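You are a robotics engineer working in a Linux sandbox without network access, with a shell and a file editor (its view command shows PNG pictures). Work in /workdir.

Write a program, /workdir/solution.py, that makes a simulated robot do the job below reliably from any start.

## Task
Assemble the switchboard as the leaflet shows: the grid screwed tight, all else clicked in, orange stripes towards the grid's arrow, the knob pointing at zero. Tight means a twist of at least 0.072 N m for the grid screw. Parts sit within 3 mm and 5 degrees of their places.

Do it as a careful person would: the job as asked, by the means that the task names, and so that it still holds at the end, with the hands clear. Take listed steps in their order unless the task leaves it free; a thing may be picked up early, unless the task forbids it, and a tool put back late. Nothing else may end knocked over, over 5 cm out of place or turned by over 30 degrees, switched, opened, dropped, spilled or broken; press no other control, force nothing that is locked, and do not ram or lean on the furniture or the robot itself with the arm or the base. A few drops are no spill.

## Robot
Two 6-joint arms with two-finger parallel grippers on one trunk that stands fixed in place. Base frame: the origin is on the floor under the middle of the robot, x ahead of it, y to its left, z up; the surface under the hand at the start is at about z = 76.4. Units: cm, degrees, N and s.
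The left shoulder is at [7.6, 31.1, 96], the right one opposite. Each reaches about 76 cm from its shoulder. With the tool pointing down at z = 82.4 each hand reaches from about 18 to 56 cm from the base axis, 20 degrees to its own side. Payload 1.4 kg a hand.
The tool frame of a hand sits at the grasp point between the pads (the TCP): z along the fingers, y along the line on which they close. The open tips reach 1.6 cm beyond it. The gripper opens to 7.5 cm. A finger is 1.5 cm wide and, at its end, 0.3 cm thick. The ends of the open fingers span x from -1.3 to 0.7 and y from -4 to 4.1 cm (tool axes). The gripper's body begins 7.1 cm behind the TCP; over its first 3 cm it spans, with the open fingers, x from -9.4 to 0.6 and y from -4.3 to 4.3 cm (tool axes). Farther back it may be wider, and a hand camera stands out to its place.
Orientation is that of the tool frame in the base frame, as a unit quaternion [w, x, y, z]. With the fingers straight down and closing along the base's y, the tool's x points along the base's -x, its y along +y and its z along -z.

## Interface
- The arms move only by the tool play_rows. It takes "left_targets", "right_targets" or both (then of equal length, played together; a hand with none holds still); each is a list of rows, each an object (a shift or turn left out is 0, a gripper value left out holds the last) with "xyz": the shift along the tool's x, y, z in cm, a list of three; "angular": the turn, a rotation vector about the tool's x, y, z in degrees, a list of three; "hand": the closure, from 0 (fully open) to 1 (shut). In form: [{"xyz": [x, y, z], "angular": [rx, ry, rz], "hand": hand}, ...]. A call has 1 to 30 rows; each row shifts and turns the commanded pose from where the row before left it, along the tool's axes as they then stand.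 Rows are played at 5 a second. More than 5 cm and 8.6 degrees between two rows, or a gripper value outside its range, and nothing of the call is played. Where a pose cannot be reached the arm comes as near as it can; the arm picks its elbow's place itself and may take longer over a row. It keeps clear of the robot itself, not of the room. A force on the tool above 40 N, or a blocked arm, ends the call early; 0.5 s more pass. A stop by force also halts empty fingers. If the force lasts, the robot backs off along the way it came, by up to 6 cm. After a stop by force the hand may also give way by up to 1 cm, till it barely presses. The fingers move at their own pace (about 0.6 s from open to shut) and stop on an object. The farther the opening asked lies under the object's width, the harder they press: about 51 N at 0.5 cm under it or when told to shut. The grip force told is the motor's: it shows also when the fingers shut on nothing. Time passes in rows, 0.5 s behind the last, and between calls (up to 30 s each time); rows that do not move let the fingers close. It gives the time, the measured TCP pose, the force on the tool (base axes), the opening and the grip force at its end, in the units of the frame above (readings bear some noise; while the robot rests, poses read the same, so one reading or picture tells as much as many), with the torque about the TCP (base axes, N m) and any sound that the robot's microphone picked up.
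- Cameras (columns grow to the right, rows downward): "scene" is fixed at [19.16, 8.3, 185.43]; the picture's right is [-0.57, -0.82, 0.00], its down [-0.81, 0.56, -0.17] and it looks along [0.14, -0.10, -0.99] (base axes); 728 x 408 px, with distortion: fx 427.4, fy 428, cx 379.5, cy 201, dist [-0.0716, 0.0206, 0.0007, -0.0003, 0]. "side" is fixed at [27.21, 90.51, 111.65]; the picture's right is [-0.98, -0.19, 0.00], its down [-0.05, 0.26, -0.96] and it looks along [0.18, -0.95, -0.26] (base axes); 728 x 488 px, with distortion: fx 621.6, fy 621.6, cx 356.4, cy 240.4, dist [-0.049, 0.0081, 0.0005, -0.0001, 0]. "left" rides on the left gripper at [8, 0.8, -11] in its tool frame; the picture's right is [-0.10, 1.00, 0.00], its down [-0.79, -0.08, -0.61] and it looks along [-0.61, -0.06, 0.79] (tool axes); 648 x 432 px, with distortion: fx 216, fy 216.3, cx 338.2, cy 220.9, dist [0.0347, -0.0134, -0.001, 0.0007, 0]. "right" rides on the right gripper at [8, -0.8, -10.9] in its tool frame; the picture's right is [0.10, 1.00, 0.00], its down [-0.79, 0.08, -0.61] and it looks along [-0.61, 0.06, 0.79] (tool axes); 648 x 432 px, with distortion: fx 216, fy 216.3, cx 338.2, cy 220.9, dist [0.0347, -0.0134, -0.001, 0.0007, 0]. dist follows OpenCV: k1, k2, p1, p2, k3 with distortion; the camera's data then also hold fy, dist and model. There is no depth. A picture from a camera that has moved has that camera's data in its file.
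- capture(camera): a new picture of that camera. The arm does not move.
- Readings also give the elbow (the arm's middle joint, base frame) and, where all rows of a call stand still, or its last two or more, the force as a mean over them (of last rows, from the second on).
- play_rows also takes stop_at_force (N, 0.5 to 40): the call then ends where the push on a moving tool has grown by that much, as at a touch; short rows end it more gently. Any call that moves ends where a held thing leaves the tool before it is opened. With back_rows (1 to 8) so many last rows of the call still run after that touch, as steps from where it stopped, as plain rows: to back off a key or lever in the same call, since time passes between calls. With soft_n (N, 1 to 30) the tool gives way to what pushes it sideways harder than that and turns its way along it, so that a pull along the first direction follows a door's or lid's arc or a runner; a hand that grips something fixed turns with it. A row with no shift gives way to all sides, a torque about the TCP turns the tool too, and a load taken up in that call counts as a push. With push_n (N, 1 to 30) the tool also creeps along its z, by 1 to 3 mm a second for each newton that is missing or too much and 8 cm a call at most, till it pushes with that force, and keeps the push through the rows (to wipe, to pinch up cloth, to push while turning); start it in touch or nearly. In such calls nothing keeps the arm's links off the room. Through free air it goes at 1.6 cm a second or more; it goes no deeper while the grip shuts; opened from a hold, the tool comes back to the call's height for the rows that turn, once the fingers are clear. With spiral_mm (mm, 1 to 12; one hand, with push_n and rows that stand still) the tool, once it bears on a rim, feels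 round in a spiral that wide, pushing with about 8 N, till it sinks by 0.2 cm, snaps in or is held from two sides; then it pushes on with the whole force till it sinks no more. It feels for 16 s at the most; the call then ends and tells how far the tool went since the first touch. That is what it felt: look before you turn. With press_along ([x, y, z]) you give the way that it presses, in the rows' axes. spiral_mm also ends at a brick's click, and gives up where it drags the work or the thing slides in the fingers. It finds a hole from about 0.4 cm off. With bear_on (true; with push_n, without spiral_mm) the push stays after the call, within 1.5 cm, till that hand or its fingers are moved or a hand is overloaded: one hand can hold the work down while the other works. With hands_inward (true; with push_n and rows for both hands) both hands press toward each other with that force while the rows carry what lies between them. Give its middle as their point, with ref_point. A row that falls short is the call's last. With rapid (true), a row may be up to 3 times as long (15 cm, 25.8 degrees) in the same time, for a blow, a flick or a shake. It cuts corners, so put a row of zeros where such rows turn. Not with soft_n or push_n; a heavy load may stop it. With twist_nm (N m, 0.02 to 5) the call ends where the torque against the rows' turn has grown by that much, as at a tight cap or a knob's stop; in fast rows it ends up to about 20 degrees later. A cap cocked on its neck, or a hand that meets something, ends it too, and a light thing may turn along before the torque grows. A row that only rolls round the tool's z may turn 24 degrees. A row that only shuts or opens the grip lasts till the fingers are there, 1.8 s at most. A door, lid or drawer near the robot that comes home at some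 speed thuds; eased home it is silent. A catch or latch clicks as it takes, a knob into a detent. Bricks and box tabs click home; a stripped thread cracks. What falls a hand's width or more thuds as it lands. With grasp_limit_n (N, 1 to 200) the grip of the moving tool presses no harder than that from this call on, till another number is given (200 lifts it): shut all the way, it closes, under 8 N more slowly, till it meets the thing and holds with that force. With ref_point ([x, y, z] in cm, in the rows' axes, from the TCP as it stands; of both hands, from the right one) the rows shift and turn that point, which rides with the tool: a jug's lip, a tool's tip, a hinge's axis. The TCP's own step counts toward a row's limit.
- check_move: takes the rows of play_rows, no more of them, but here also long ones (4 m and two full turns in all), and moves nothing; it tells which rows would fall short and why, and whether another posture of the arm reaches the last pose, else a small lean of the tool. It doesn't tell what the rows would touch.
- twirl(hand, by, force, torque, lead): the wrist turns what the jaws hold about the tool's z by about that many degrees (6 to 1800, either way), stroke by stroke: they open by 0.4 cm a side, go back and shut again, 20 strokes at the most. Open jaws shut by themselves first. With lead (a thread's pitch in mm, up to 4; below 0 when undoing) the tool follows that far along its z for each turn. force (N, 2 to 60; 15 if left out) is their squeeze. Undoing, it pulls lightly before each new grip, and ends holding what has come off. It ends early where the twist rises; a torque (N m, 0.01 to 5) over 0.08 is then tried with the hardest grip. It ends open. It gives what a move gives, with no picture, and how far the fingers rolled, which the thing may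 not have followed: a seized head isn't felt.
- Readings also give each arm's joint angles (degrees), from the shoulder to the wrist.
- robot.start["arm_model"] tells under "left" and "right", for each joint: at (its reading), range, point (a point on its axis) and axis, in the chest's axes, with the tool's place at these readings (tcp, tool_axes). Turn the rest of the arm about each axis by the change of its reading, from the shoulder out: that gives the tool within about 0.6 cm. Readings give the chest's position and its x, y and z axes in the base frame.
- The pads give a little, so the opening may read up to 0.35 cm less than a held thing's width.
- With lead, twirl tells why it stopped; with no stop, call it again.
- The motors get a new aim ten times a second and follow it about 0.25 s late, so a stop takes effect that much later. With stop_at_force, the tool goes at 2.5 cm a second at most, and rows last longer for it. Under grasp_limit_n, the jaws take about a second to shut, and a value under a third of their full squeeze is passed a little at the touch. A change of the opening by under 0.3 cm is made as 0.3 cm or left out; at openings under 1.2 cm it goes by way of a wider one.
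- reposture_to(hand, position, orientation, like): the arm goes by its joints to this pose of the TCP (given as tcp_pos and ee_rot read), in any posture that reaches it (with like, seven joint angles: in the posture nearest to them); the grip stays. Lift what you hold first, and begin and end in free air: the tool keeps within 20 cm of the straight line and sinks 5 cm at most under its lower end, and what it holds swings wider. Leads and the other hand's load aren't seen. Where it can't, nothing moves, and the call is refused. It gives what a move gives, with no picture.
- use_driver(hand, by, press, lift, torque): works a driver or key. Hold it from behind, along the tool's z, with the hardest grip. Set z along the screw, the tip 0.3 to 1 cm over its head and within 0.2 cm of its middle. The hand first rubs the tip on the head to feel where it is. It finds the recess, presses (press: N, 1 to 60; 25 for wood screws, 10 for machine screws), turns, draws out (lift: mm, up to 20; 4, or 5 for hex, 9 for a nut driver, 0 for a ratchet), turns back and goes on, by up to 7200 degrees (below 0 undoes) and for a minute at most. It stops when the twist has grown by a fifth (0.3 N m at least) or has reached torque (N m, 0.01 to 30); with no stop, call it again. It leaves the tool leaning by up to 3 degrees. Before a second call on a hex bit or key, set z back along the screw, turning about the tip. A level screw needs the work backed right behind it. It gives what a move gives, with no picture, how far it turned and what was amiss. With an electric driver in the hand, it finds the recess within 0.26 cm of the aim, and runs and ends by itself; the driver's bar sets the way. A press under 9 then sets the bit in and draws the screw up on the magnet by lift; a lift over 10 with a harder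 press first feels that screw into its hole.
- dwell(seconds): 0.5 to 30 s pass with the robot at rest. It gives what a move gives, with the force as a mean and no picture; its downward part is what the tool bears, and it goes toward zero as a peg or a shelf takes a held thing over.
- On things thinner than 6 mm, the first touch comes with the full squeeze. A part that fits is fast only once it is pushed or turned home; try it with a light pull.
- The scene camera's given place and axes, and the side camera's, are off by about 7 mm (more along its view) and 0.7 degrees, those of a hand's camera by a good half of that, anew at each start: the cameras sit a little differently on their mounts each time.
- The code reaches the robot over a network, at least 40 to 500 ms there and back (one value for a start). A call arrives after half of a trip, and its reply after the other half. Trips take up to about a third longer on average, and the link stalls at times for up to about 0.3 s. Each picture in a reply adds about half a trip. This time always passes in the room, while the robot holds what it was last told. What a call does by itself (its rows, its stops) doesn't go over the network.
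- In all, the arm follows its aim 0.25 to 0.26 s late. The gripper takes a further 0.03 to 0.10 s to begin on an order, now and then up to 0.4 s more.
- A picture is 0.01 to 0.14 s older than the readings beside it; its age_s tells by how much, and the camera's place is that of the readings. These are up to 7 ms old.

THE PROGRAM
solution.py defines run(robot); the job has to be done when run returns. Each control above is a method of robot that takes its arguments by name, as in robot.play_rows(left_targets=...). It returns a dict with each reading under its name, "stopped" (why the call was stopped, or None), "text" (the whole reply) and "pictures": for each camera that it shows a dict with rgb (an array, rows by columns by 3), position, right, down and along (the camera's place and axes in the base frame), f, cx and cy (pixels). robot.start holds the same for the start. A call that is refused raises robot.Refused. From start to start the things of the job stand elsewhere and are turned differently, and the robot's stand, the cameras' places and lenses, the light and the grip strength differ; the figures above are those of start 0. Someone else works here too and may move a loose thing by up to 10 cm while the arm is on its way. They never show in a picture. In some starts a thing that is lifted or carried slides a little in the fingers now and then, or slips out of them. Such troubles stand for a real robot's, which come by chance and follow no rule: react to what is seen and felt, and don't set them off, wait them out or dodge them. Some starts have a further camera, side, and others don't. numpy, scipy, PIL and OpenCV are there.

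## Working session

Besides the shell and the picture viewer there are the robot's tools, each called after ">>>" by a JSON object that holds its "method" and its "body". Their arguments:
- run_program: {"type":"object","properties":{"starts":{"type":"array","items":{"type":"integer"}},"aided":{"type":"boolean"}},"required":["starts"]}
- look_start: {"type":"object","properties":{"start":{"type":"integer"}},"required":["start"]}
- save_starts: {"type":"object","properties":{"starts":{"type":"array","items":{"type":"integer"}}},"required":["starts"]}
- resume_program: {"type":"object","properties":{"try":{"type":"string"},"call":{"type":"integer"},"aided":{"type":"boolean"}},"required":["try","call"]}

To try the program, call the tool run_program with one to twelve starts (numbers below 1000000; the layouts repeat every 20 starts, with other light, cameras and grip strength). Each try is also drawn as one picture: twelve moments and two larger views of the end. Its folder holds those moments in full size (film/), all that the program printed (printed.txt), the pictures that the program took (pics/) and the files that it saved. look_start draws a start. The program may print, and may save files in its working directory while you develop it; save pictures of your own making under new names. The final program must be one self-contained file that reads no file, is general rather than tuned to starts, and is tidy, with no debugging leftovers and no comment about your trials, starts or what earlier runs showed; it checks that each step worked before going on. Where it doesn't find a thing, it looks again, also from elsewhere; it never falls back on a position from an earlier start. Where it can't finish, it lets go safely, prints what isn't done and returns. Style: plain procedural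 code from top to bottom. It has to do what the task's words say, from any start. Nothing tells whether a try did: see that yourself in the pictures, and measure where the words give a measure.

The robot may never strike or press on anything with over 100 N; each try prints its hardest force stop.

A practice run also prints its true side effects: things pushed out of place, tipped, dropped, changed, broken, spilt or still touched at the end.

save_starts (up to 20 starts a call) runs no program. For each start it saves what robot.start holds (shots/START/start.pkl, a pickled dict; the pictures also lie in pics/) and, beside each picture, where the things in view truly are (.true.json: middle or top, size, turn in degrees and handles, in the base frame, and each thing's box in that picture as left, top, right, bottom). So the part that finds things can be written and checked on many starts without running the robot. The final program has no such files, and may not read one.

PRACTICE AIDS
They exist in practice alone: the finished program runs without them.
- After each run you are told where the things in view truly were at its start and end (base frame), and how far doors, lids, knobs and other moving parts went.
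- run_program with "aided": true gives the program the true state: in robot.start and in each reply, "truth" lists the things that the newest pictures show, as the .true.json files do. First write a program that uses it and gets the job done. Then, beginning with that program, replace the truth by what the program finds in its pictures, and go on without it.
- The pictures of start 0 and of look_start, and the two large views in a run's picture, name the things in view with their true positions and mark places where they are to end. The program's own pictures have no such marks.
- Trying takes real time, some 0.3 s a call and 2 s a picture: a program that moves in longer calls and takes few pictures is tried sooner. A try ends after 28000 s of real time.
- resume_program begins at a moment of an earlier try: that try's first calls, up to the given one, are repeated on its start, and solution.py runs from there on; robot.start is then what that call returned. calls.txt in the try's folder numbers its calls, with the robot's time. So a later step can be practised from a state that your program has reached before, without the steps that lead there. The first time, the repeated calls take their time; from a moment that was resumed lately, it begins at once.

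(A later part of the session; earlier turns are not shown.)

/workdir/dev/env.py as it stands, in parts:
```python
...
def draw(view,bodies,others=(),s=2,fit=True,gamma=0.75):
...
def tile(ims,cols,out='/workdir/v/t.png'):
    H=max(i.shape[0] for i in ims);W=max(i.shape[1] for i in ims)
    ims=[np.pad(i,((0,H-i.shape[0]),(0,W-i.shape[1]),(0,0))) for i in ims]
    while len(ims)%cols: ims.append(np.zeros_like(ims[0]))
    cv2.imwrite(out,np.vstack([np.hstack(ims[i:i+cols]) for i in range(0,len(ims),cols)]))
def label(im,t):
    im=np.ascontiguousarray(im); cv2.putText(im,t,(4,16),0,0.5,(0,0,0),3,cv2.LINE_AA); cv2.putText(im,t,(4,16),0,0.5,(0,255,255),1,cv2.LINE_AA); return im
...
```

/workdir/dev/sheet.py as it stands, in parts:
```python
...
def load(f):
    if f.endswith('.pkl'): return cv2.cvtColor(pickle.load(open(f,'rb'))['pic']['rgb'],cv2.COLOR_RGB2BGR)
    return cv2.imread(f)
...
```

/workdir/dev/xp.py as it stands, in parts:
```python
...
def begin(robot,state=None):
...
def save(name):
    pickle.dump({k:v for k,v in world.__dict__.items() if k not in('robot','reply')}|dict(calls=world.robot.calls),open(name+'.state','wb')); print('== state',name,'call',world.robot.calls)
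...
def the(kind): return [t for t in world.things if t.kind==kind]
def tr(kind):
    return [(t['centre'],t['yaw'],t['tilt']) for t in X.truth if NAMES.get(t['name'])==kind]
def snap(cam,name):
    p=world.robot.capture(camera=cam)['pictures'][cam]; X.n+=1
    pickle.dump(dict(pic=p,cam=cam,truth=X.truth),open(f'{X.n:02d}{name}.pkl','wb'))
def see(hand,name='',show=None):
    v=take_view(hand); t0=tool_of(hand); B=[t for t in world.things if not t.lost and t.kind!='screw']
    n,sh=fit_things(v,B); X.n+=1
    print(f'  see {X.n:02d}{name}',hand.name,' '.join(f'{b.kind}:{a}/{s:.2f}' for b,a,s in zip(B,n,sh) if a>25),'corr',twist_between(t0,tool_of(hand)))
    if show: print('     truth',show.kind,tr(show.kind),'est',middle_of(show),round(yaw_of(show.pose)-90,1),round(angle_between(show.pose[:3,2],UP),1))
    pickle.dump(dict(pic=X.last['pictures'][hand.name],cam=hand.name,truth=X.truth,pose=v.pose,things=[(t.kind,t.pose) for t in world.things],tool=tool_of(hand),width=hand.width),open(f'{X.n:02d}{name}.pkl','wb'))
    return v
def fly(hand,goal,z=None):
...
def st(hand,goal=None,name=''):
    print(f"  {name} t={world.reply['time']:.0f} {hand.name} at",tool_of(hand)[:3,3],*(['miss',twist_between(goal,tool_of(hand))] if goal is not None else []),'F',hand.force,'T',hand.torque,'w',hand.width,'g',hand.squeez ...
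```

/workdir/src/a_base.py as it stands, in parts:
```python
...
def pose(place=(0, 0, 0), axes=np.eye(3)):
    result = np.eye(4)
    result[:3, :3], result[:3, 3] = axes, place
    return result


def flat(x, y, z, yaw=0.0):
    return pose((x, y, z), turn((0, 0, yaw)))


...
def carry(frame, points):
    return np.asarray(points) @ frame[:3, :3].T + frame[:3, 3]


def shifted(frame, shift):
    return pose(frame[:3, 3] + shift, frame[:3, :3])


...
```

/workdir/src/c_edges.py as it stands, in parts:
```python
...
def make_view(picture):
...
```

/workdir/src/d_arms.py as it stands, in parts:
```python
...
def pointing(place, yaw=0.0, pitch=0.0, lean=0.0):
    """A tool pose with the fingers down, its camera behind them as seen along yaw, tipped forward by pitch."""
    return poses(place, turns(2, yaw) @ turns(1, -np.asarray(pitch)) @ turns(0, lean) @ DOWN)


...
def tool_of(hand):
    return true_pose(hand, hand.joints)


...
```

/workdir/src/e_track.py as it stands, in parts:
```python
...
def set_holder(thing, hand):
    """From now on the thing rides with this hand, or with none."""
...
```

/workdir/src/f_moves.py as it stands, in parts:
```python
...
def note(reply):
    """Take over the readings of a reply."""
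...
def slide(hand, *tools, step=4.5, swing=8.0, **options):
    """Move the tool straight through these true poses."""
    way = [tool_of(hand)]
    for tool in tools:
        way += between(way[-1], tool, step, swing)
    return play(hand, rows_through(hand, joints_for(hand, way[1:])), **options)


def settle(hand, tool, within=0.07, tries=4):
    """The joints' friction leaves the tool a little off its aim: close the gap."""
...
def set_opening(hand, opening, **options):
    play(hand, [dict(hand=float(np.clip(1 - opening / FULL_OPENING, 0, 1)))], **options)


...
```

```bash
cd /workdir && cat runs/007_start3/log.txt; python3 dev/sheet.py runs/007_start3/{08down,09lifted,11over,14pushed,15side,19over,22pushed,23left}*.pkl -c 3 -o v/t.png 2>&1 | tail -1; ls runs/007_start3 | tr '\n' ' '
```

```text
  fly t=2 left at [32.09 22.17 94.93] miss [ 0.09  0.17 -0.07  0.29 -0.1   0.  ] F [0.4 0.8 0.3] T [0.01 0.02 0.01] w 7.5 g 0.1
mount 0.7945736434108527
  see 01 left box:181/0.95 grid:117/0.74 rocker:36/0.94 rocker:55/1.00 rocker:31/0.90 rocker:59/0.90 regulator:82/0.89 knob:68/0.88 plate:181/0.93 board:122/1.00 corr [ 0.3   0.36 -0.05  1.19  2.35  0.01]
  fly t=12 left at [35.99 13.91 90.24] miss [-0.01 -0.09  0.24 -0.26 -0.03  0.14] F [0.4 0.1 0.3] T [0.   0.02 0.  ] w 7.47 g 0.1
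  see 02 left box:152/0.97 grid:461/0.95 rocker:70/0.90 rocker:67/0.90 plate:27/0.85 board:74/1.00 corr [ 0.13  0.04 -0.05  0.12  0.37  0.02]
  fly t=16 left at [42.11 22.08 87.98] miss [ 0.11  0.08 -0.02 -0.15 -0.03 -0.21] F [-0.2 -0.7 -0.1] T [-0.01  0.03 -0.02] w 7.47 g 0.1
  see 03 left box:272/0.91 grid:307/0.76 rocker:58/0.95 rocker:70/0.97 rocker:102/0.96 rocker:85/0.96 board:148/0.99 corr [-0.03 -0.19  0.01  0.03 -0.1  -0.17]
  fly t=19 left at [29.75 35.23 98.17] miss [-0.25  0.23  0.17  0.03 -0.07  0.21] F [0.8 0.9 0.7] T [ 0.01 -0.01  0.  ] w 7.47 g 0.0
  fly t=21 right at [ 32.1  -22.06  95.24] miss [ 0.1  -0.06  0.24 -0.29 -0.1  -0.12] F [ 0.2 -0.9  0.9] T [-0.01  0.05 -0.01] w 7.5 g 0.0
mount 0.8875968992248062
  see 04 right box:210/0.85 grid:210/0.73 rocker:55/0.87 rocker:42/0.86 socket:76/0.83 regulator:95/0.94 knob:50/0.96 plate:146/0.88 board:141/0.94 corr [ 0.18  0.09 -0.04  1.41 -0.26 -2.57]
  fly t=30 right at [ 35.89 -14.13  90.01] miss [-0.11 -0.13  0.01  0.06 -0.33 -0.06] F [0.3 0.8 1. ] T [ 0.01  0.   -0.01] w 7.5 g 0.0
  see 05 right box:141/0.91 grid:42/0.69 regulator:64/0.95 knob:123/0.92 plate:387/0.82 board:78/0.88 corr [ 0.07 -0.1  -0.03 -0.02  0.21  0.09]
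  fly t=35 right at [ 42.27 -21.91  88.02] miss [ 0.27  0.09  0.02 -0.07 -0.07  0.3 ] F [ 0.8  0.6 -0.5] T [-0.03 -0.02  0.01] w 7.5 g 0.2
  see 06 right box:205/0.97 socket:75/0.92 regulator:134/0.91 knob:130/0.76 plate:219/0.80 board:138/0.93 corr [ 0.06  0.19 -0.04 -0.05 -0.06 -0.02]
  fly t=38 right at [ 29.95 -35.07  97.77] miss [-0.05 -0.07 -0.23 -0.22 -0.01 -0.14] F [ 1.1 -0.1 -1. ] T [ 0.02  0.03 -0.01] w 7.5 g 0.0
== state cal call 26
  fly t=44 left at [53.19 26.22 82.18] miss [ 0.21 -0.29 -0.23 -0.21 -0.04  0.23] F [ 0.3 -0.1  0.9] T [0.02 0.01 0.01] w 3.48 g 0.1
  see 07pre left grid:567/0.80 rocker:69/0.80 rocker:78/0.82 rocker:113/0.87 rocker:111/0.76 board:99/1.00 corr [-0.   -0.15  0.01 -0.03  0.26 -0.13]
     truth grid [([53.0, 26.5, 78.8], -90.0, 0)] est [53.01 26.52 78.77] -90.0 0.1
  down t=50 left at [53.03 26.56 80.4 ] miss [ 0.02  0.05  0.01 -0.11  0.09  0.1 ] F [-2.4 -0.3 -0.5] T [0.07 0.02 0.02] w 3.48 g 0.0
  see 08down left grid:601/0.81 rocker:48/0.85 rocker:86/0.84 rocker:124/0.83 rocker:82/0.72 board:97/1.00 corr [ 0.02 -0.04 -0.03 -0.03 -0.   -0.06]
     truth grid [([53.0, 26.5, 78.8], -90.0, 0)] est [53.02 26.52 78.77] -90.0 0.1
   t=52 left at [53.01 26.54 80.39] F [-0.18  0.01  0.35] T [-0.03  0.04  0.04] w 1.29 g 50.7
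  see 09lifted left grid:650/0.92 rocker:68/0.93 rocker:73/0.86 rocker:104/0.86 rocker:115/0.80 board:51/1.00 corr [ 0.03  0.04 -0.04  0.09  0.09 -0.03]
     truth grid [([52.9, 26.5, 81.5], -90.0, 0)] est [53.02 26.54 81.55] -90.1 0.4
  fly t=57 left at [39.47  2.32 85.67] miss [-0.02  0.3   0.49 -0.31 -0.31  0.13] F [-0.8  0.3  0. ] T [ 0.03 -0.01  0.  ] w 1.29 g 51.3
  see 11over left box:65/0.92 grid:650/0.83 plate:63/0.65 board:94/0.97 corr [-0.18 -0.09  0.   -0.04  0.18 -0.16]
     truth grid [([39.3, 2.2, 84.0], -90.0, 0)] est [39.28  2.25 84.03] -90.1 0.4
  see 12over2 left box:49/0.88 grid:647/0.85 plate:57/0.63 board:145/0.98 corr [-0.   -0.04 -0.07  0.12  0.02  0.01]
     truth grid [([39.6, 2.0, 81.9], -90.0, 0)] est [39.63  2.   81.94] -89.7 0.3
  hover t=67 left at [39.51  2.03 83.5 ] miss [ 0.02  0.01  0.83 -0.07 -0.03  0.24] F [-1.1  0.4 -1.1] T [ 0.01  0.02 -0.04] w 1.29 g 50.8
== state grid_hover call 50
    stopped: stopped in row 6 (left hand): the force on the tool changed by as much as was asked; the commanded pose now lies on the row's line, as far along as the tool got
    said: stopped in row 6 (left hand): the force on the tool changed by as much as was asked; the commanded pose now lies on the row's line, as far along as the tool got
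  touch t=69 left at [39.58  1.96 83.12] miss [ 0.09 -0.06  0.44  0.01 -0.44  0.23] F [-0.6  0.6  0.4] T [0.03 0.   0.  ] w 1.29 g 50.6
  see 13touch left box:150/0.89 grid:650/0.73 plate:56/0.62 board:147/0.99 corr [ 0.09  0.02  0.03  0.03 -0.    0.03]
     truth grid [([39.6, 2.0, 81.5], -90.0, 1)] est [39.65  1.96 81.58] -89.7 0.5
  pushed t=72 left at [39.61  1.97 82.54] miss [ 0.12 -0.05 -0.14  0.1  -0.09  0.02] F [-0.48  0.11  5.93] T [-0.16 -0.04  0.05] w 1.29 g 50.8
  see 14pushed left box:257/0.98 grid:648/0.67 plate:49/0.73 board:147/0.97 corr [-0.05 -0.05  0.11 -0.08 -0.05  0.04]
     truth grid [([39.5, 1.9, 81.1], -90.0, 0)] est [39.54  1.93 81.07] -89.9 0.2
  see 16left left box:202/0.96 grid:545/0.65 plate:49/0.53 board:146/0.66 corr [ 0.1   0.03 -0.13  0.07  0.18 -0.07]
     truth grid [([39.3, 2.0, 81.1], -90.0, 0)] est [39.45  2.07 81.29] -90.0 0.6
[([39.4, 2.0, 79.1], -90.0, 0)] [[ 1.    0.   -0.01 -0.03]
 [-0.    1.   -0.01  0.07]
 [ 0.01  0.01  1.    3.3 ]
 [ 0.    0.    0.    1.  ]]
== state grid_in call 58
  fly t=80 left at [38.2  16.87 82.99] miss [ 0.2  -0.13 -0.06 -0.28 -0.36  0.07] F [-0.3 -0.5  0. ] T [ 0.02 -0.03 -0.02] w 6.19 g 0.0
  see 17pre left box:69/0.90 grid:48/0.08 rocker:89/0.94 rocker:59/0.86 board:107/0.99 corr [ 0.08 -0.06 -0.04  0.03  0.07  0.07]
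     truth rocker [([38.0, 17.0, 79.0], -90.0, 0), ([38.0, 22.8, 79.0], -90.0, 0), ([38.0, 28.6, 79.0], -90.0, 0), ([38.0, 34.4, 79.0], -90.0, 0)] est [38.   17.   79.03] -90.1 0.0
  down t=84 left at [38.01 17.05 80.58] miss [ 0.01  0.05  0.02  0.06  0.   -0.04] F [ 0.6  0.2 -0.1] T [-0.02  0.02  0.  ] w 6.19 g 0.0
   t=86 left at [38.03 17.05 80.55] F [0.05 0.03 1.46] T [-0.03 -0.04  0.  ] w 4.5 g 51.0
  see 18lifted left box:55/0.85 grid:32/0.09 rocker:89/0.75 rocker:65/0.92 board:120/0.98 corr [-0.   -0.06 -0.03  0.01  0.07  0.  ]
     truth rocker [([37.8, 17.1, 81.8], -90.0, 0), ([38.0, 22.8, 79.0], -90.0, 0), ([38.0, 28.6, 79.0], -90.0, 0), ([38.0, 34.4, 79.0], -90.0, 0)] est [37.83 17.08 81.82] -90.1 0.3
  fly t=90 left at [43.23  7.17 85.83] miss [-0.12 -0.12  0.31 -0.31 -0.09  0.09] F [ 0.1 -0.3 -0.2] T [ 0.01 -0.01  0.01] w 4.5 g 51.2
  see 19over left box:173/0.75 grid:251/0.71 rocker:80/0.60 board:156/0.98 corr [ 0.04  0.02  0.06 -0.01  0.24  0.06]
     truth rocker [([43.2, 7.2, 84.3], -90.0, 1), ([38.0, 22.8, 79.0], -90.0, 0), ([38.0, 28.6, 79.0], -90.0, 0), ([38.0, 34.4, 79.0], -90.0, 0)] est [43.27  7.18 84.37] -89.9 0.3
  see 20over2 left box:180/0.74 grid:261/0.66 rocker:84/0.68 board:159/0.98 corr [ 0.01  0.04 -0.04  0.04  0.06  0.03]
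     truth rocker [([43.4, 7.3, 83.2], -90.0, 1), ([38.0, 22.8, 79.0], -90.0, 0), ([38.0, 28.6, 79.0], -90.0, 0), ([38.0, 34.4, 79.0], -90.0, 0)] est [43.46  7.22 83.24] -90.2 0.7
  hover t=97 left at [43.41  7.26 84.63] miss [ 0.06 -0.01  1.6  -0.17 -0.2   0.28] F [ 0.7  0.5 -0.6] T [ 0.02  0.   -0.03] w 4.5 g 51.4
== state rocker_hover call 76
    stopped: stopped in row 8 (left hand): the force on the tool changed by as much as was asked; the commanded pose now lies on the row's line, as far along as the tool got
    said: stopped in row 8 (left hand): the force on the tool changed by as much as was asked; the commanded pose now lies on the row's line, as far along as the tool got
  touch t=100 left at [43.36  7.29 83.99] miss [ 0.01  0.02  0.96  0.06  0.2  -0.04] F [-1.   1.4 -0.9] T [-0.02  0.01  0.01] w 4.5 g 50.9
  see 21touch left box:184/0.85 grid:255/0.64 rocker:70/0.81 board:162/0.99 corr [-0.02 -0.07  0.03  0.04 -0.02 -0.02]
     truth rocker [([43.2, 7.3, 82.4], -90.0, 1), ([38.0, 22.8, 79.0], -90.0, 0), ([38.0, 28.6, 79.0], -90.0, 0), ([38.0, 34.4, 79.0], -90.0, 0)] est [43.33  7.21 82.46] -90.1 0.6
  pushed6 t=103 left at [43.34  7.16 83.58] miss [-0.01 -0.11  0.56  0.12  0.24 -0.06] F [-0.64 -0.01  4.16] T [-0.02  0.02  0.02] w 4.5 g 50.6
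  pushed12 t=105 left at [43.36  7.25 83.05] miss [ 0.01 -0.02  0.03  0.43 -0.1  -0.08] F [-0.5  -1.21 10.08] T [-0.04  0.03  0.  ] w 4.5 g 50.4
    said: heard: snap
  pushed20 t=108 left at [43.36  7.26 82.48] miss [ 0.01 -0.01 -0.55  0.68 -0.19 -0.01] F [-0.91 -1.47 16.82] T [-0.16  0.34  0.02] w 4.5 g 51.3
  pushed28 t=110 left at [43.15  7.39 82.23] miss [-0.2   0.12 -0.8   0.92  0.2  -0.01] F [-0.79 -1.76 26.12] T [-0.23  0.52  0.05] w 4.5 g 50.4
  see 22pushed left box:201/0.15 grid:233/0.09 rocker:50/0.78 board:123/0.31 corr [-0.07 -0.01  0.04 -0.08  0.05 -0.04]
     truth rocker [([43.3, 7.2, 81.2], -90.0, 2), ([38.0, 22.8, 79.0], -90.0, 0), ([38.0, 28.6, 79.0], -90.0, 0), ([38.0, 34.4, 79.0], -90.0, 0)] est [43.09  7.42 80.75] -90.1 1.3
  see 23left left box:166/0.90 grid:270/0.49 rocker:56/0.25 board:125/0.95 corr [ 0.04 -0.02 -0.06  0.05  0.06 -0.06]
     truth rocker [([43.2, 7.3, 81.2], -90.0, 2), ([38.0, 22.8, 79.0], -90.0, 0), ([38.0, 28.6, 79.0], -90.0, 0), ([38.0, 34.4, 79.0], -90.0, 0)] est [43.64  7.49 80.58] -90.2 1.7
[([39.4, 2.0, 79.1], -90.0, 0)] [[ 1.    0.   -0.02  4.21]
 [-0.    1.   -0.01  5.45]
 [ 0.02  0.01  1.   -1.78]
 [ 0.    0.    0.    1.  ]]
== state rocker_in call 86
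01.pkl 02.pkl 03.pkl 04.pkl 05.pkl 06.pkl 07pre.pkl 08down.pkl 09lifted.pkl 10side.pkl 11over.pkl 12over2.pkl 13touch.pkl 14pushed.pkl 15side.pkl 16left.pkl 17pre.pkl 18lifted.pkl 19over.pkl 20over2.pkl 21touch.pkl 22pushed.pkl 23left.pkl cal.state calls.txt film film.png grid_hover.state grid_in.state log.txt pics printed.txt rocker_hover.state rocker_in.state solution.py 
```

```bash
cd /workdir && cat > dev/ov.py <<'E'
# overlay saved estimates on saved pictures: ov.py [-s scale] [-c cols] [--crop ..] files
from env import *
import argparse
a=argparse.ArgumentParser(); a.add_argument('files',nargs='+'); a.add_argument('-c',type=int,default=3); a.add_argument('-s',type=int,default=1); a.add_argument('--crop',type=int,nargs=4); a.add_argument('-n',action='store_true'); a.add_argument('-g',type=float,default=.75); a=a.parse_args()
ims=[]
for f in a.files:
    d=pickle.load(open(f,'rb')); v=make_view(d['pic']); B=[];O=[]
    if 'pose' in d and not a.n:
        v.pose=d['pose']; B=[Record(shape=SHAPES[k],pose=p) for k,p in d['things']]; t=d['tool']
        O=[Record(shape=PALM,pose=t)]+[Record(shape=FINGERS[i],pose=t@flat(0,s*d['width']/2,0)) for i,s in((0,1),(1,-1))]+[TABLE]
        im=draw(v,B,O,a.s,gamma=a.g)
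    else: im=cv2.resize((255*(v.rgb[...,::-1]/255)**a.g).astype('u1'),None,fx=a.s,fy=a.s,interpolation=cv2.INTER_CUBIC)
    if a.crop: im=im[a.crop[1]*a.s:a.crop[3]*a.s,a.crop[0]*a.s:a.crop[2]*a.s]
    if d['cam'] in('left','right'): im=im[::-1,::-1]
    ims.append(label(im,os.path.basename(f)[:-4]))
tile(ims,a.c)
E
cd dev; python3 ov.py ../runs/007_start3/{08down,12over2,16left,20over2,22pushed,23left}.pkl -s 2 --crop 110 20 560 330 -c 2 -n
```

```text
(no output)
```

View /workdir/v/t.png

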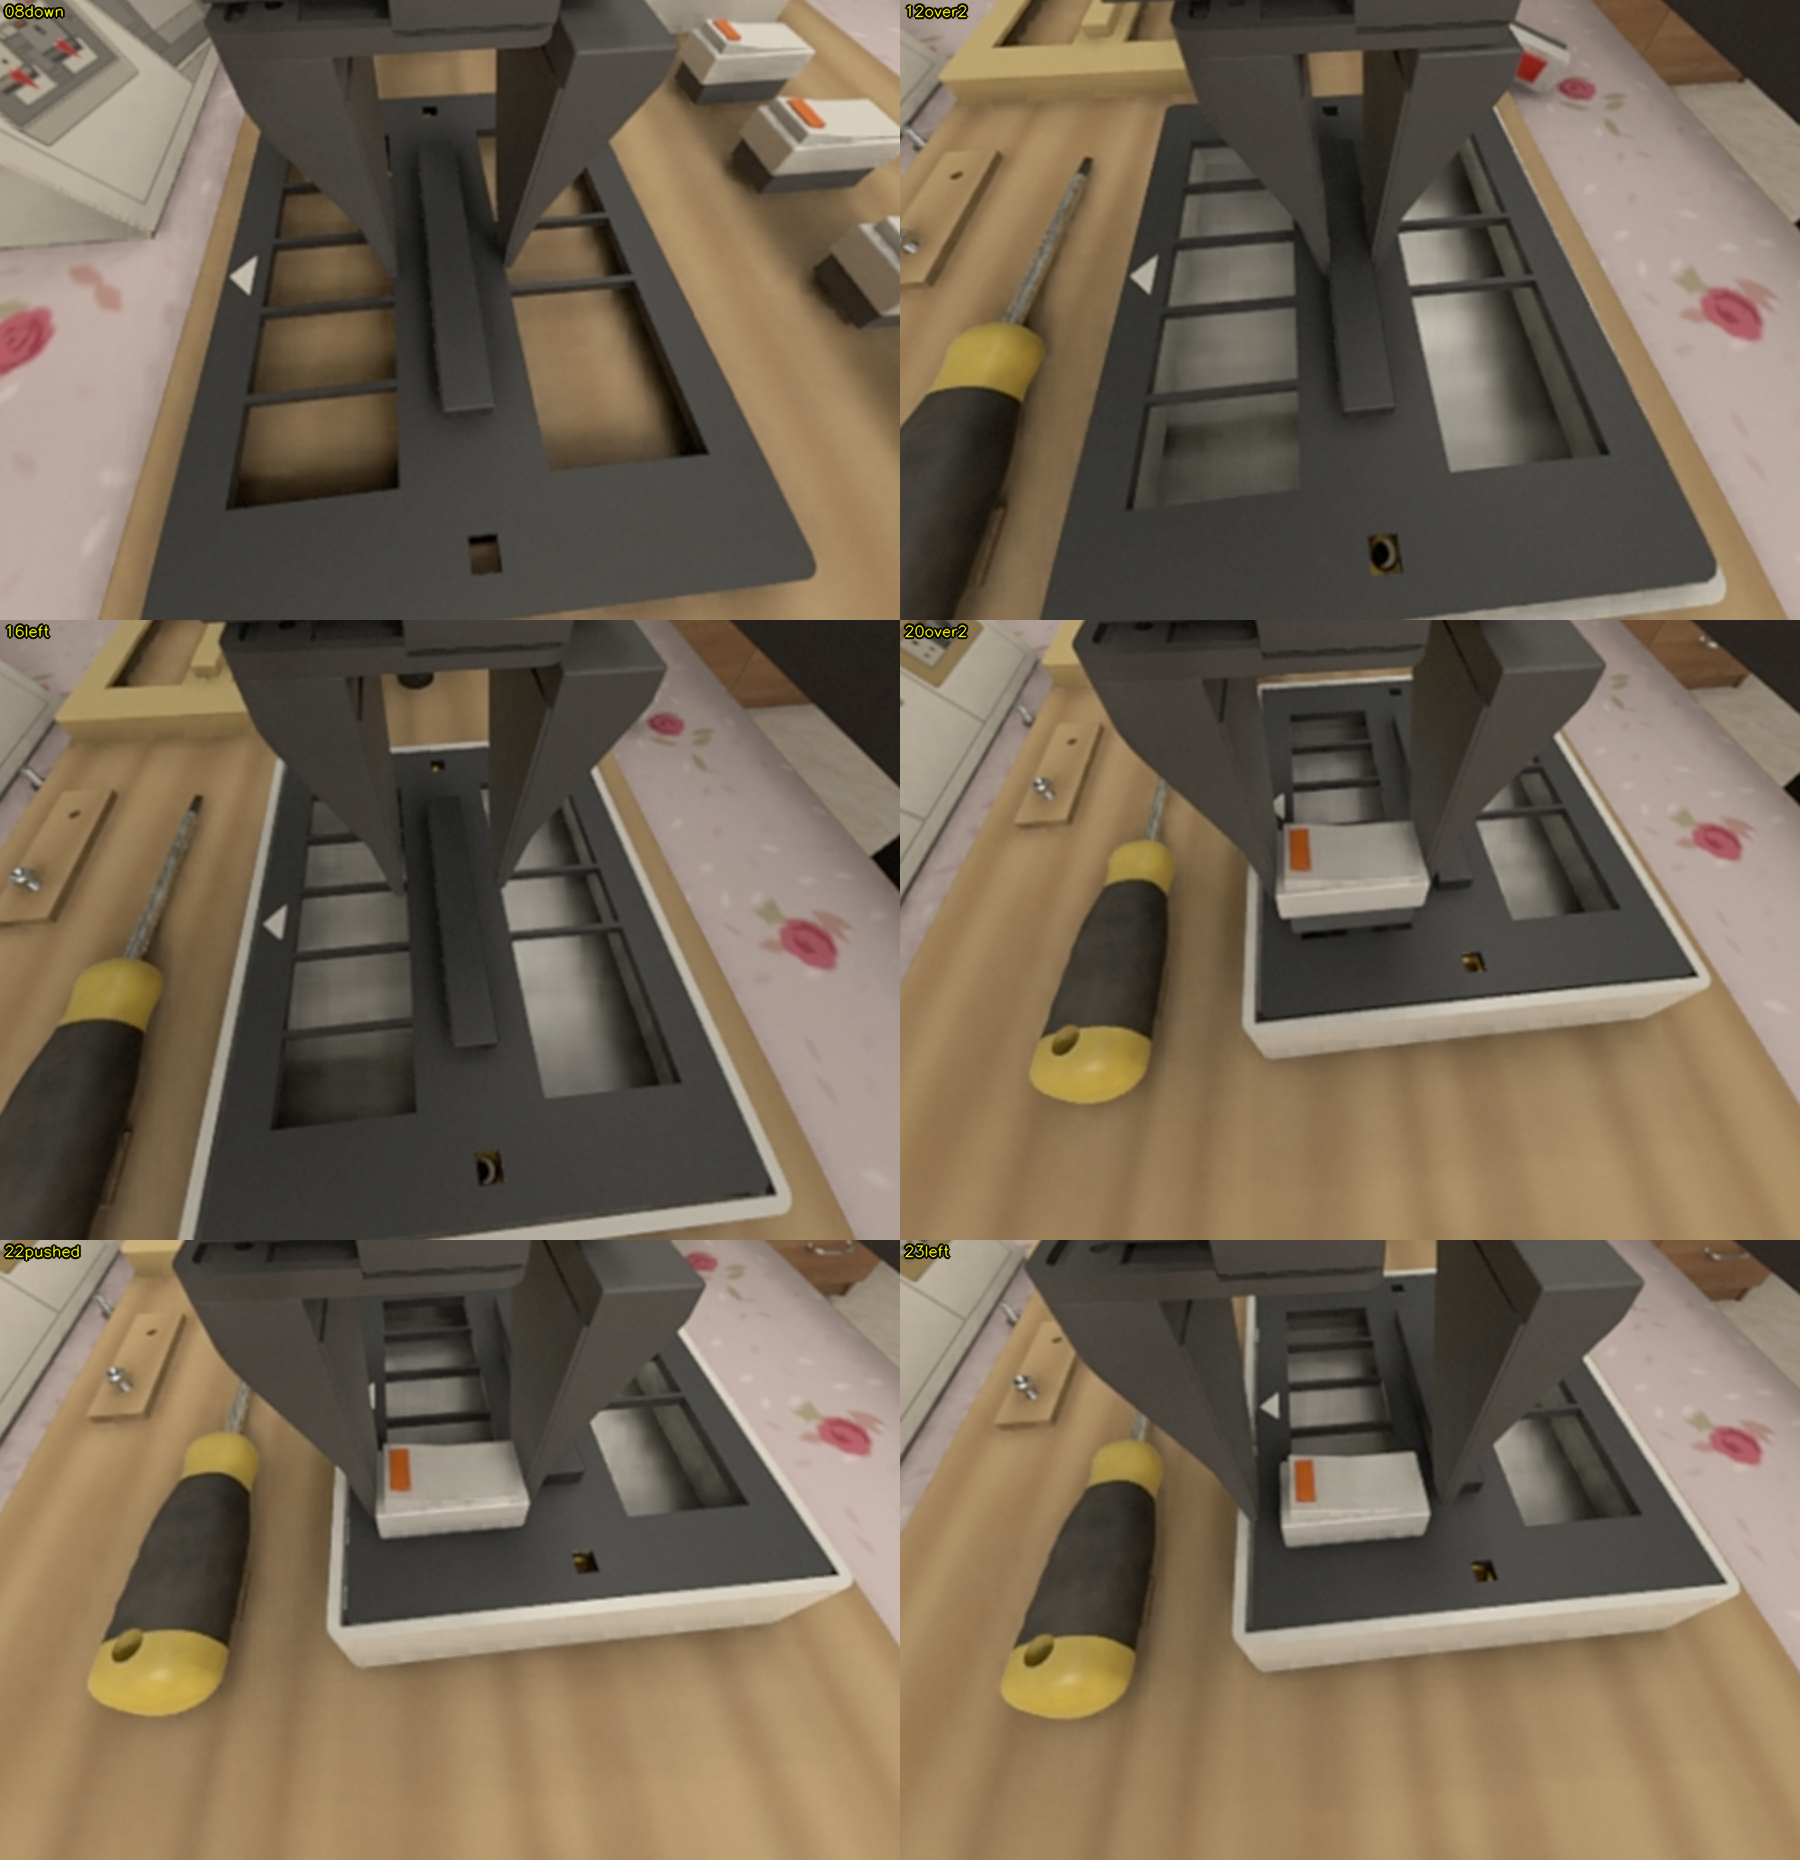

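```bash
cd /workdir && cat > solution.py <<'E'
import sys; sys.path.insert(0,'/workdir/dev')
from xp import *
def run(robot):
    L,R=begin(robot,'/workdir/runs/007_start3/grid_in.state')
    box,grid=the('box')[0],the('grid')[0]
    put(box,flat(39.4,2,77.3),[.1,.1,.01,.03,.03,.3]); put(grid,flat(39.33,2.03,80.4),[.1,.1,.02,.03,.03,.3])
    see(L,'',grid)
    fly(L,pointing((30,35,98)))
    sc=the('screw')[0]; print(sc.pose[:3,3])
    def grasp(p,yaw,pitch,inside=0.4): return pointing(p,yaw,pitch)@flat(-0.05,0,inside-1.62)
    head=carry(sc.pose,(0,0,1.45))
    G=grasp(head,25,30)
    set_opening(R,2.2)
    fly(R,shifted(G,(0,0,2))); see(R,'pre',sc)
    settle(R,shifted(G,(0,0,1))); slide(R,G,step=1); settle(R,G); st(R,G,'down'); see(R,'down',sc)
    set_opening(R,0); st(R); set_holder(sc,R); see(R,'shut',sc)
    slide(R,shifted(tool_of(R),(0,0,2)),step=.5); see(R,'lifted',sc)
    aim=lambda dz: grasp(carry(grid.pose,(0,-7.8,0.52+1.45+dz)),25,30)
    fly(R,aim(1.5),88); see(R,'over',sc); settle(R,aim(0.4)); see(R,'over2',sc); settle(R,aim(0.3),0.04); st(R,aim(0),'hover'); see(R,'hover',sc); print(carry(grid.pose,(0,-7.8,0.52)),tr('grid'),tr('box'))
    save('screw_hover')
    for dz in (0,-.3,-.6,-.9,-1.1):
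        slide(R,aim(dz),step=0.15); st(R,aim(0),f'down{dz}'); see(R,'in',sc)
    set_opening(R,2.2); set_holder(sc,None); see(R,'open',sc)
    slide(R,shifted(tool_of(R),(0,0,2)),step=.5); see(R,'left',sc); snap('side','side')
    save('screw_in')
E
```

```text
(no output)
```

>>> {"method": "resume_program", "body": {"try": "007_start3", "call": 58, "aided": true}}

```text
start 3: the program ran to its end; ended at 122 s after 38 calls; force stops 0; side effects: none; picture: runs/008_start3/film.png
truly, at the start (base frame, cm): surface box middle [39.5, 2.0, 79.1], turned -90.0 degrees; module grid middle [53.0, 26.5, 78.8], turned -90.0 degrees; grid screw middle [58.5, -2.8, 78.1], turned -90.0 degrees; grid screw middle [62.7, -11.0, 77.2], turned -62.0 degrees; rocker switch module middle [38.0, 17.0, 79.0], turned -90.0 degrees; rocker switch module middle [38.0, 22.8, 79.0], turned -90.0 degrees; rocker switch module middle [38.0, 28.6, 79.0], turned -90.0 degrees; rocker switch module middle [38.0, 34.4, 79.0], turned -90.0 degrees; red indicator module middle [26.5, -14.4, 78.2], turned 180.0 degrees; black fuse module middle [31.3, -21.6, 78.5], turned 144.0 degrees; three-pin module middle [32.6, -29.6, 78.7], turned -84.0 degrees; fan regulator module middle [39.5, -25.4, 79.1], turned -95.0 degrees; regulator knob middle [39.8, -18.9, 78.1], turned -14.0 degrees; face plate middle [53.5, -23.5, 78.7], turned -90.0 degrees; switchboard kit board middle [45.0, 2.0, 77.2], turned -90.0 degrees; cross screwdriver middle [52.5, 1.9, 78.8], turned -90.0 degrees
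truly, at the end (base frame, cm): surface box middle [39.4, 2.0, 79.1], turned -90.0 degrees; module grid middle [39.3, 2.0, 81.1], turned -90.0 degrees; grid screw middle [39.4, -5.7, 81.0], turned -90.0 degrees; grid screw middle [62.7, -11.0, 77.2], turned -62.0 degrees; rocker switch module middle [38.0, 17.0, 79.0], turned -90.0 degrees; rocker switch module middle [38.0, 22.8, 79.0], turned -90.0 degrees; rocker switch module middle [38.0, 28.6, 79.0], turned -90.0 degrees; rocker switch module middle [38.0, 34.4, 79.0], turned -90.0 degrees; red indicator module middle [26.5, -14.4, 78.2], turned 180.0 degrees; black fuse module middle [31.3, -21.6, 78.5], turned 144.0 degrees; three-pin module middle [32.6, -29.6, 78.7], turned -84.0 degrees; fan regulator module middle [39.5, -25.4, 79.1], turned -95.0 degrees; regulator knob middle [39.8, -18.9, 78.1], turned -14.0 degrees; face plate middle [53.5, -23.5, 78.7], turned -90.0 degrees; switchboard kit board middle [45.0, 2.0, 77.2], turned -90.0 degrees; cross screwdriver middle [52.5, 2.0, 78.8], turned -89.0 degrees
truly, parts that move: right tool box catch turns from 0 (shut) to 100 (open) degrees: 0 at the start, 0 to 0 on the way, 0 at the end
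```

```bash
cd /workdir && sed -e 's/, (\[62.7, -11.0, 77.2\], -62.0, 180)//' runs/008_start3/log.txt | cut -c1-200; cd dev; python3 ov.py ../runs/008_start3/{03down,04shut,05lifted,08hover,10in,13in,14open,15left}.pkl -s 4 --crop 280 160 390 250 -c 4 -n
```

```text
  see 01 left box:312/0.98 grid:520/0.69 plate:55/0.58 board:146/0.66 corr [-0.02  0.   -0.04 -0.   -0.09 -0.02]
     truth grid [([39.3, 2.0, 81.1], -90.0, 0)] est [39.35  1.97 81.06] -90.1 0.0
  fly t=81 left at [30.08 34.67 98.1 ] miss [ 0.08 -0.33  0.1  -0.26  0.45 -0.45] F [ 0.5  0.  -0.4] T [-0.02 -0.01  0.02] w 3.0 g 0.2
[58.5 -2.8 77.3]
  fly t=86 right at [58.26 -2.89 82.12] miss [ 0.27  0.15  0.29  0.38 -0.25  0.04] F [ 1.7 -0.4  0.5] T [ 0.01 -0.03  0.02] w 2.22 g 0.1
  see 02pre right box:35/0.97 plate:97/0.49 board:163/0.99 corr [ 0.08 -0.08 -0.12  0.02 -0.04  0.01]
     truth screw [([58.5, -2.8, 78.1], -90.0, 0)] est [58.5 -2.8 78.1] -90.0 0.0
  down t=94 right at [58.01 -3.03 79.77] miss [ 0.02  0.01 -0.06 -0.03 -0.12  0.05] F [-0.3 -0.6 -0.2] T [ 0.03  0.01 -0.02] w 2.22 g 0.1
  see 03down right box:31/1.00 plate:107/0.58 board:156/0.98 corr [-0.04 -0.01  0.04 -0.03 -0.04 -0.09]
     truth screw [([58.5, -2.8, 78.1], -90.0, 0)] est [58.5 -2.8 78.1] -90.0 0.0
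   t=96 right at [57.88 -3.02 79.87] F [0.03 0.19 0.43] T [ 0.02 -0.02 -0.01] w 0.78 g 51.4
  see 04shut right box:31/1.00 plate:106/0.60 board:158/0.97 corr [-0.01 -0.    0.01 -0.   -0.02 -0.  ]
     truth screw [([58.5, -2.8, 78.1], -90.0, 1)] est [58.51 -2.79 78.09] -90.0 0.0
  see 05lifted right box:29/1.00 grid:40/1.00 plate:105/0.47 board:156/0.99 corr [ 0.03 -0.03 -0.1   0.02  0.09 -0.01]
     truth screw [([58.4, -2.8, 79.7], -90.0, 1)] est [58.54 -2.89 79.68] -90.0 0.2
  fly t=101 right at [38.93 -5.95 85.19] miss [ 0.11  0.12  0.21  0.05 -0.25  0.21] F [ 0.4 -0.1 -0.4] T [0.02 0.05 0.  ] w 0.78 g 50.9
  see 06over right box:324/0.91 grid:395/0.81 rocker:40/0.75 rocker:46/0.76 rocker:37/0.92 rocker:41/0.78 regulator:37/0.51 knob:136/0.71 plate:357/0.88 board:118/0.79 corr [ 0.06 -0.01 -0.    0.    0
     truth screw [([39.6, -5.7, 83.4], -90.0, 1)] est [39.66 -5.74 83.39] -89.8 0.1
  see 07over2 right box:322/0.87 grid:376/0.80 rocker:35/0.74 rocker:41/0.85 rocker:36/0.86 rocker:41/0.80 knob:145/0.66 plate:347/0.79 board:116/0.76 corr [-0.02  0.02 -0.05 -0.01  0.01  0.05]
     truth screw [([39.3, -5.8, 82.0], -90.0, 1)] est [39.42 -5.84 81.97] -89.9 0.0
  hover t=104 right at [38.76 -6.05 83.77] miss [-0.03  0.01  0.3  -0.04 -0.01  0.15] F [-0.5  0.  -1.1] T [-0.02 -0.01 -0.03] w 0.78 g 51.3
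  see 08hover right box:322/0.87 grid:377/0.82 rocker:35/0.74 rocker:41/0.83 rocker:36/0.92 rocker:41/0.80 knob:145/0.64 plate:348/0.79 board:116/0.76 corr [-0.02  0.   -0.01  0.   -0.01  0.01]
     truth screw [([39.3, -5.8, 82.0], -90.0, 1)] est [39.42 -5.84 81.97] -89.9 0.0
[39.3  -5.82 80.94] [([39.3, 2.0, 81.1], -90.0, 0)] [([39.4, 2.0, 79.1], -90.0, 0)]
== state screw_hover call 81
  down0 t=107 right at [38.72 -6.16 83.6 ] miss [-0.06 -0.1   0.13 -0.09 -0.   -0.3 ] F [-0.2 -1.   0.4] T [0.   0.01 0.  ] w 0.78 g 51.0
  see 09in right box:324/0.87 grid:371/0.81 rocker:35/0.74 rocker:41/0.83 rocker:33/0.91 rocker:42/0.83 knob:145/0.64 plate:349/0.80 board:115/0.75 corr [-0.    0.04  0.04  0.03 -0.03  0.07]
     truth screw [([39.2, -5.8, 81.9], -90.0, 1)] est [39.36 -5.89 81.84] -90.2 0.1
  down-0.3 t=109 right at [38.78 -6.14 83.27] miss [-0.   -0.08 -0.2  -0.06 -0.03 -0.23] F [-0.1  0.4 -1.3] T [0.01 0.03 0.03] w 0.78 g 50.8
  see 10in right box:328/0.86 grid:366/0.82 rocker:33/0.73 rocker:41/0.83 rocker:38/0.87 rocker:42/0.83 knob:145/0.61 plate:347/0.79 board:109/0.78 corr [-0.03  0.04 -0.02 -0.01  0.01  0.04]
     truth screw [([39.3, -5.8, 81.5], -90.0, 1)] est [39.39 -5.91 81.45] -90.2 0.1
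  down-0.6 t=111 right at [38.83 -6.08 82.94] miss [ 0.04 -0.02 -0.53  0.03 -0.39  0.19] F [ 0.  -0.1  0.5] T [0.   0.   0.01] w 0.78 g 51.4
  see 11in right box:319/0.88 grid:359/0.80 rocker:34/0.74 rocker:39/0.82 rocker:35/0.91 rocker:42/0.86 knob:145/0.61 plate:339/0.80 board:108/0.77 corr [-0.   -0.01 -0.    0.01 -0.02  0.01]
     truth screw [([39.4, -5.8, 81.2], -90.0, 1)] est [39.49 -5.86 81.17] -89.8 0.4
  down-0.9 t=113 right at [38.79 -6.08 82.68] miss [ 0.01 -0.02 -0.79 -0.07 -0.06  0.29] F [-1.3 -0.2  2.9] T [-0.04  0.02 -0.01] w 0.78 g 51.2
  see 12in right box:315/0.85 grid:364/0.78 rocker:33/0.67 rocker:37/0.76 rocker:38/0.82 rocker:44/0.80 knob:145/0.51 plate:335/0.80 board:107/0.75 corr [ 0.04  0.02  0.04  0.01 -0.02  0.05]
     truth screw [([39.4, -5.8, 81.0], -89.0, 0)] est [39.5  -5.85 80.93] -89.8 0.1
  down-1.1 t=115 right at [38.86 -6.01 82.62] miss [ 0.08  0.05 -0.85  0.02 -0.06  0.01] F [-3.2 -1.9  9.2] T [-0.02  0.08  0.02] w 0.78 g 50.9
  see 13in right box:320/0.86 grid:358/0.80 rocker:33/0.79 rocker:35/0.89 rocker:38/0.84 rocker:45/0.76 knob:145/0.61 plate:339/0.79 board:103/0.76 corr [ 0.02 -0.04  0.05  0.07 -0.16 -0.04]
     truth screw [([39.4, -5.7, 81.0], -90.0, 0)] est [39.55 -5.82 80.89] -90.1 0.2
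  see 14open right box:315/0.85 grid:361/0.80 rocker:33/0.67 rocker:35/0.77 rocker:37/0.84 rocker:45/0.80 knob:146/0.64 plate:341/0.79 board:98/0.77 corr [-0.03 -0.06 -0.09 -0.06  0.07 -0.03]
     truth screw [([39.4, -5.7, 81.0], -90.0, 0)] est [39.57 -5.83 80.97] -90.1 0.3
  see 15left right box:327/0.87 grid:383/0.79 rocker:36/0.81 rocker:45/0.84 rocker:35/0.94 rocker:40/0.90 regulator:30/0.40 knob:146/0.71 plate:356/0.80 board:112/0.79 corr [-0.02 -0.01 -0.02 -0.06  0
     truth screw [([39.4, -5.7, 81.0], -90.0, 0)] est [39.57 -5.83 80.97] -90.1 0.3
== state screw_in call 96
```

View /workdir/v/t.png

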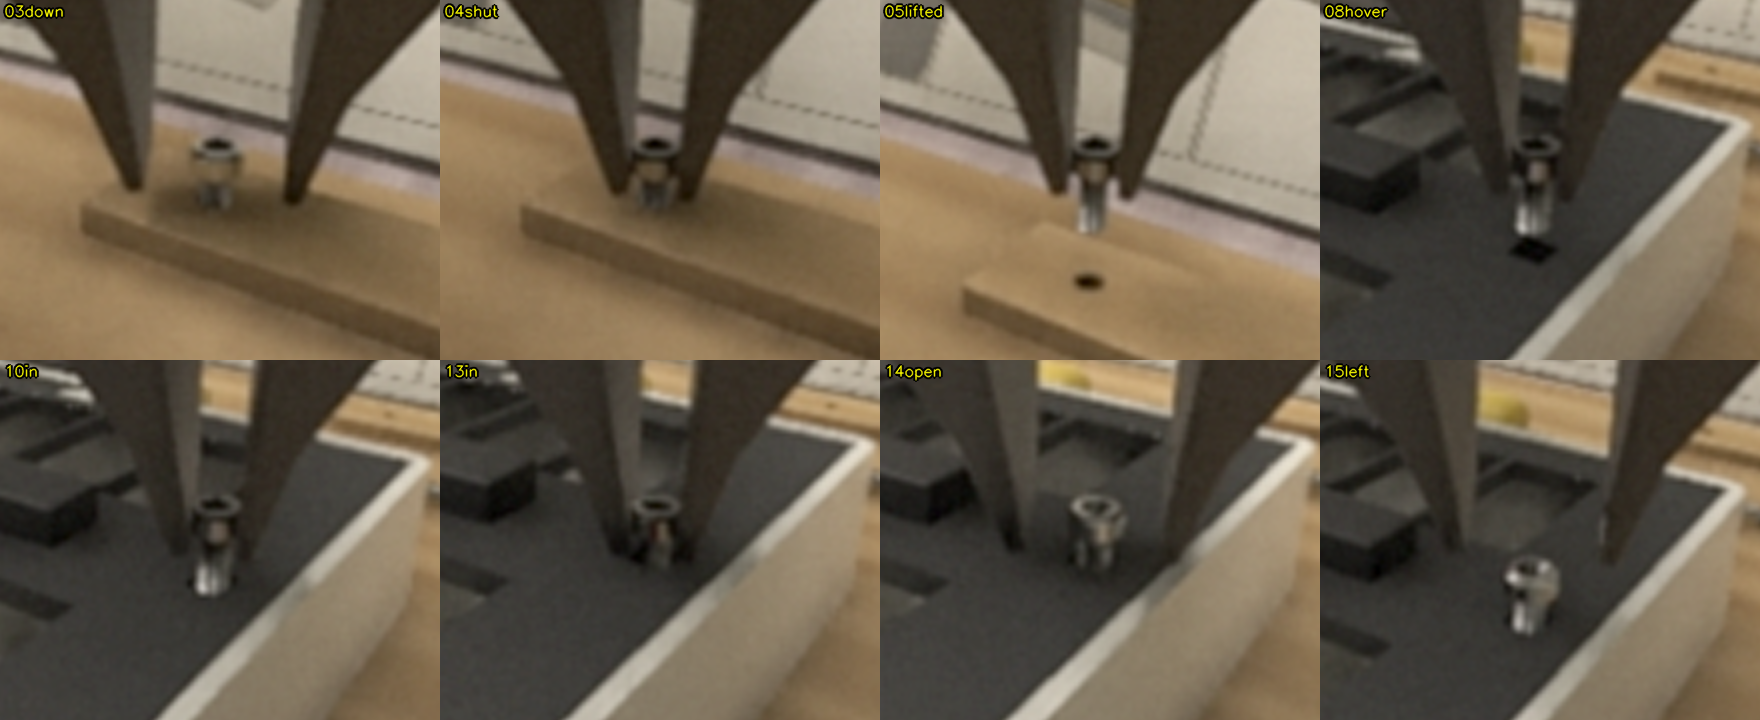

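```bash
cd /workdir && cat > solution.py <<'E'
import sys; sys.path.insert(0,'/workdir/dev')
from xp import *
def run(robot):
    L,R=begin(robot,'/workdir/runs/008_start3/screw_in.state')
    box,grid=the('box')[0],the('grid')[0]
    sc=the('screw')[0]
    hole=lambda: carry(box.pose,(0,-7.8,3.62))
    aim=lambda dz,yaw: pointing(hole()+(0,0,dz),yaw)@flat(-0.07,0,-1.62)
    fly(R,aim(2,40),84); see(R,'over',sc); print(hole())
    settle(R,aim(1.2,40)); slide(R,aim(.2,40),step=.5); settle(R,aim(.2,40),.05); st(R,aim(0,40)); see(R,'down',sc)
    save('screw_around')
    for i in range(4):
        note(world.robot.twirl(hand='right',by=540,force=20,torque=0.1,lead=1)); st(R,aim(0,40)); see(R,'tw',sc); print(tr('box'),tr('grid'))
    snap('side','side')
E
```

```text
(no output)
```

>>> {"method": "resume_program", "body": {"try": "008_start3", "call": 96, "aided": true}}

```text
start 3: the program ran to its end; ended at 281 s after 21 calls; force stops 0; side effects: sb grid is still touched; picture: runs/009_start3/film.png
truly, at the start (base frame, cm): surface box middle [39.5, 2.0, 79.1], turned -90.0 degrees; module grid middle [53.0, 26.5, 78.8], turned -90.0 degrees; grid screw middle [58.5, -2.8, 78.1], turned -90.0 degrees; grid screw middle [62.7, -11.0, 77.2], turned -62.0 degrees; rocker switch module middle [38.0, 17.0, 79.0], turned -90.0 degrees; rocker switch module middle [38.0, 22.8, 79.0], turned -90.0 degrees; rocker switch module middle [38.0, 28.6, 79.0], turned -90.0 degrees; rocker switch module middle [38.0, 34.4, 79.0], turned -90.0 degrees; red indicator module middle [26.5, -14.4, 78.2], turned 180.0 degrees; black fuse module middle [31.3, -21.6, 78.5], turned 144.0 degrees; three-pin module middle [32.6, -29.6, 78.7], turned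 -84.0 degrees; fan regulator module middle [39.5, -25.4, 79.1], turned -95.0 degrees; regulator knob middle [39.8, -18.9, 78.1], turned -14.0 degrees; face plate middle [53.5, -23.5, 78.7], turned -90.0 degrees; switchboard kit board middle [45.0, 2.0, 77.2], turned -90.0 degrees; cross screwdriver middle [52.5, 1.9, 78.8], turned -90.0 degrees
truly, at the end (base frame, cm): surface box middle [39.2, 2.3, 79.1], turned -104.0 degrees; module grid middle [39.3, 2.2, 81.1], turned -104.0 degrees; grid screw middle [37.3, -5.3, 80.8], turned 81.0 degrees; grid screw middle [62.7, -11.0, 77.2], turned -62.0 degrees; rocker switch module middle [38.0, 17.0, 79.0], turned -90.0 degrees; rocker switch module middle [38.0, 22.8, 79.0], turned -90.0 degrees; rocker switch module middle [38.0, 28.6, 79.0], turned -90.0 degrees; rocker switch module middle [38.0, 34.4, 79.0], turned -90.0 degrees; red indicator module middle [26.5, -14.4, 78.2], turned 180.0 degrees; black fuse module middle [31.3, -21.6, 78.5], turned 144.0 degrees; three-pin module middle [32.6, -29.6, 78.7], turned -84.0 degrees; fan regulator module middle [39.5, -25.4, 79.1], turned -95.0 degrees; regulator knob middle [39.8, -18.9, 78.1], turned -14.0 degrees; face plate middle [53.5, -23.5, 78.7], turned -90.0 degrees; switchboard kit board middle [45.0, 2.0, 77.2], turned -90.0 degrees; cross screwdriver middle [52.5, 2.0, 78.8], turned -90.0 degrees
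truly, parts that move: right tool box catch turns from 0 (shut) to 100 (open) degrees: 0 at the start, 0 to 0 on the way, 0 at the end
```

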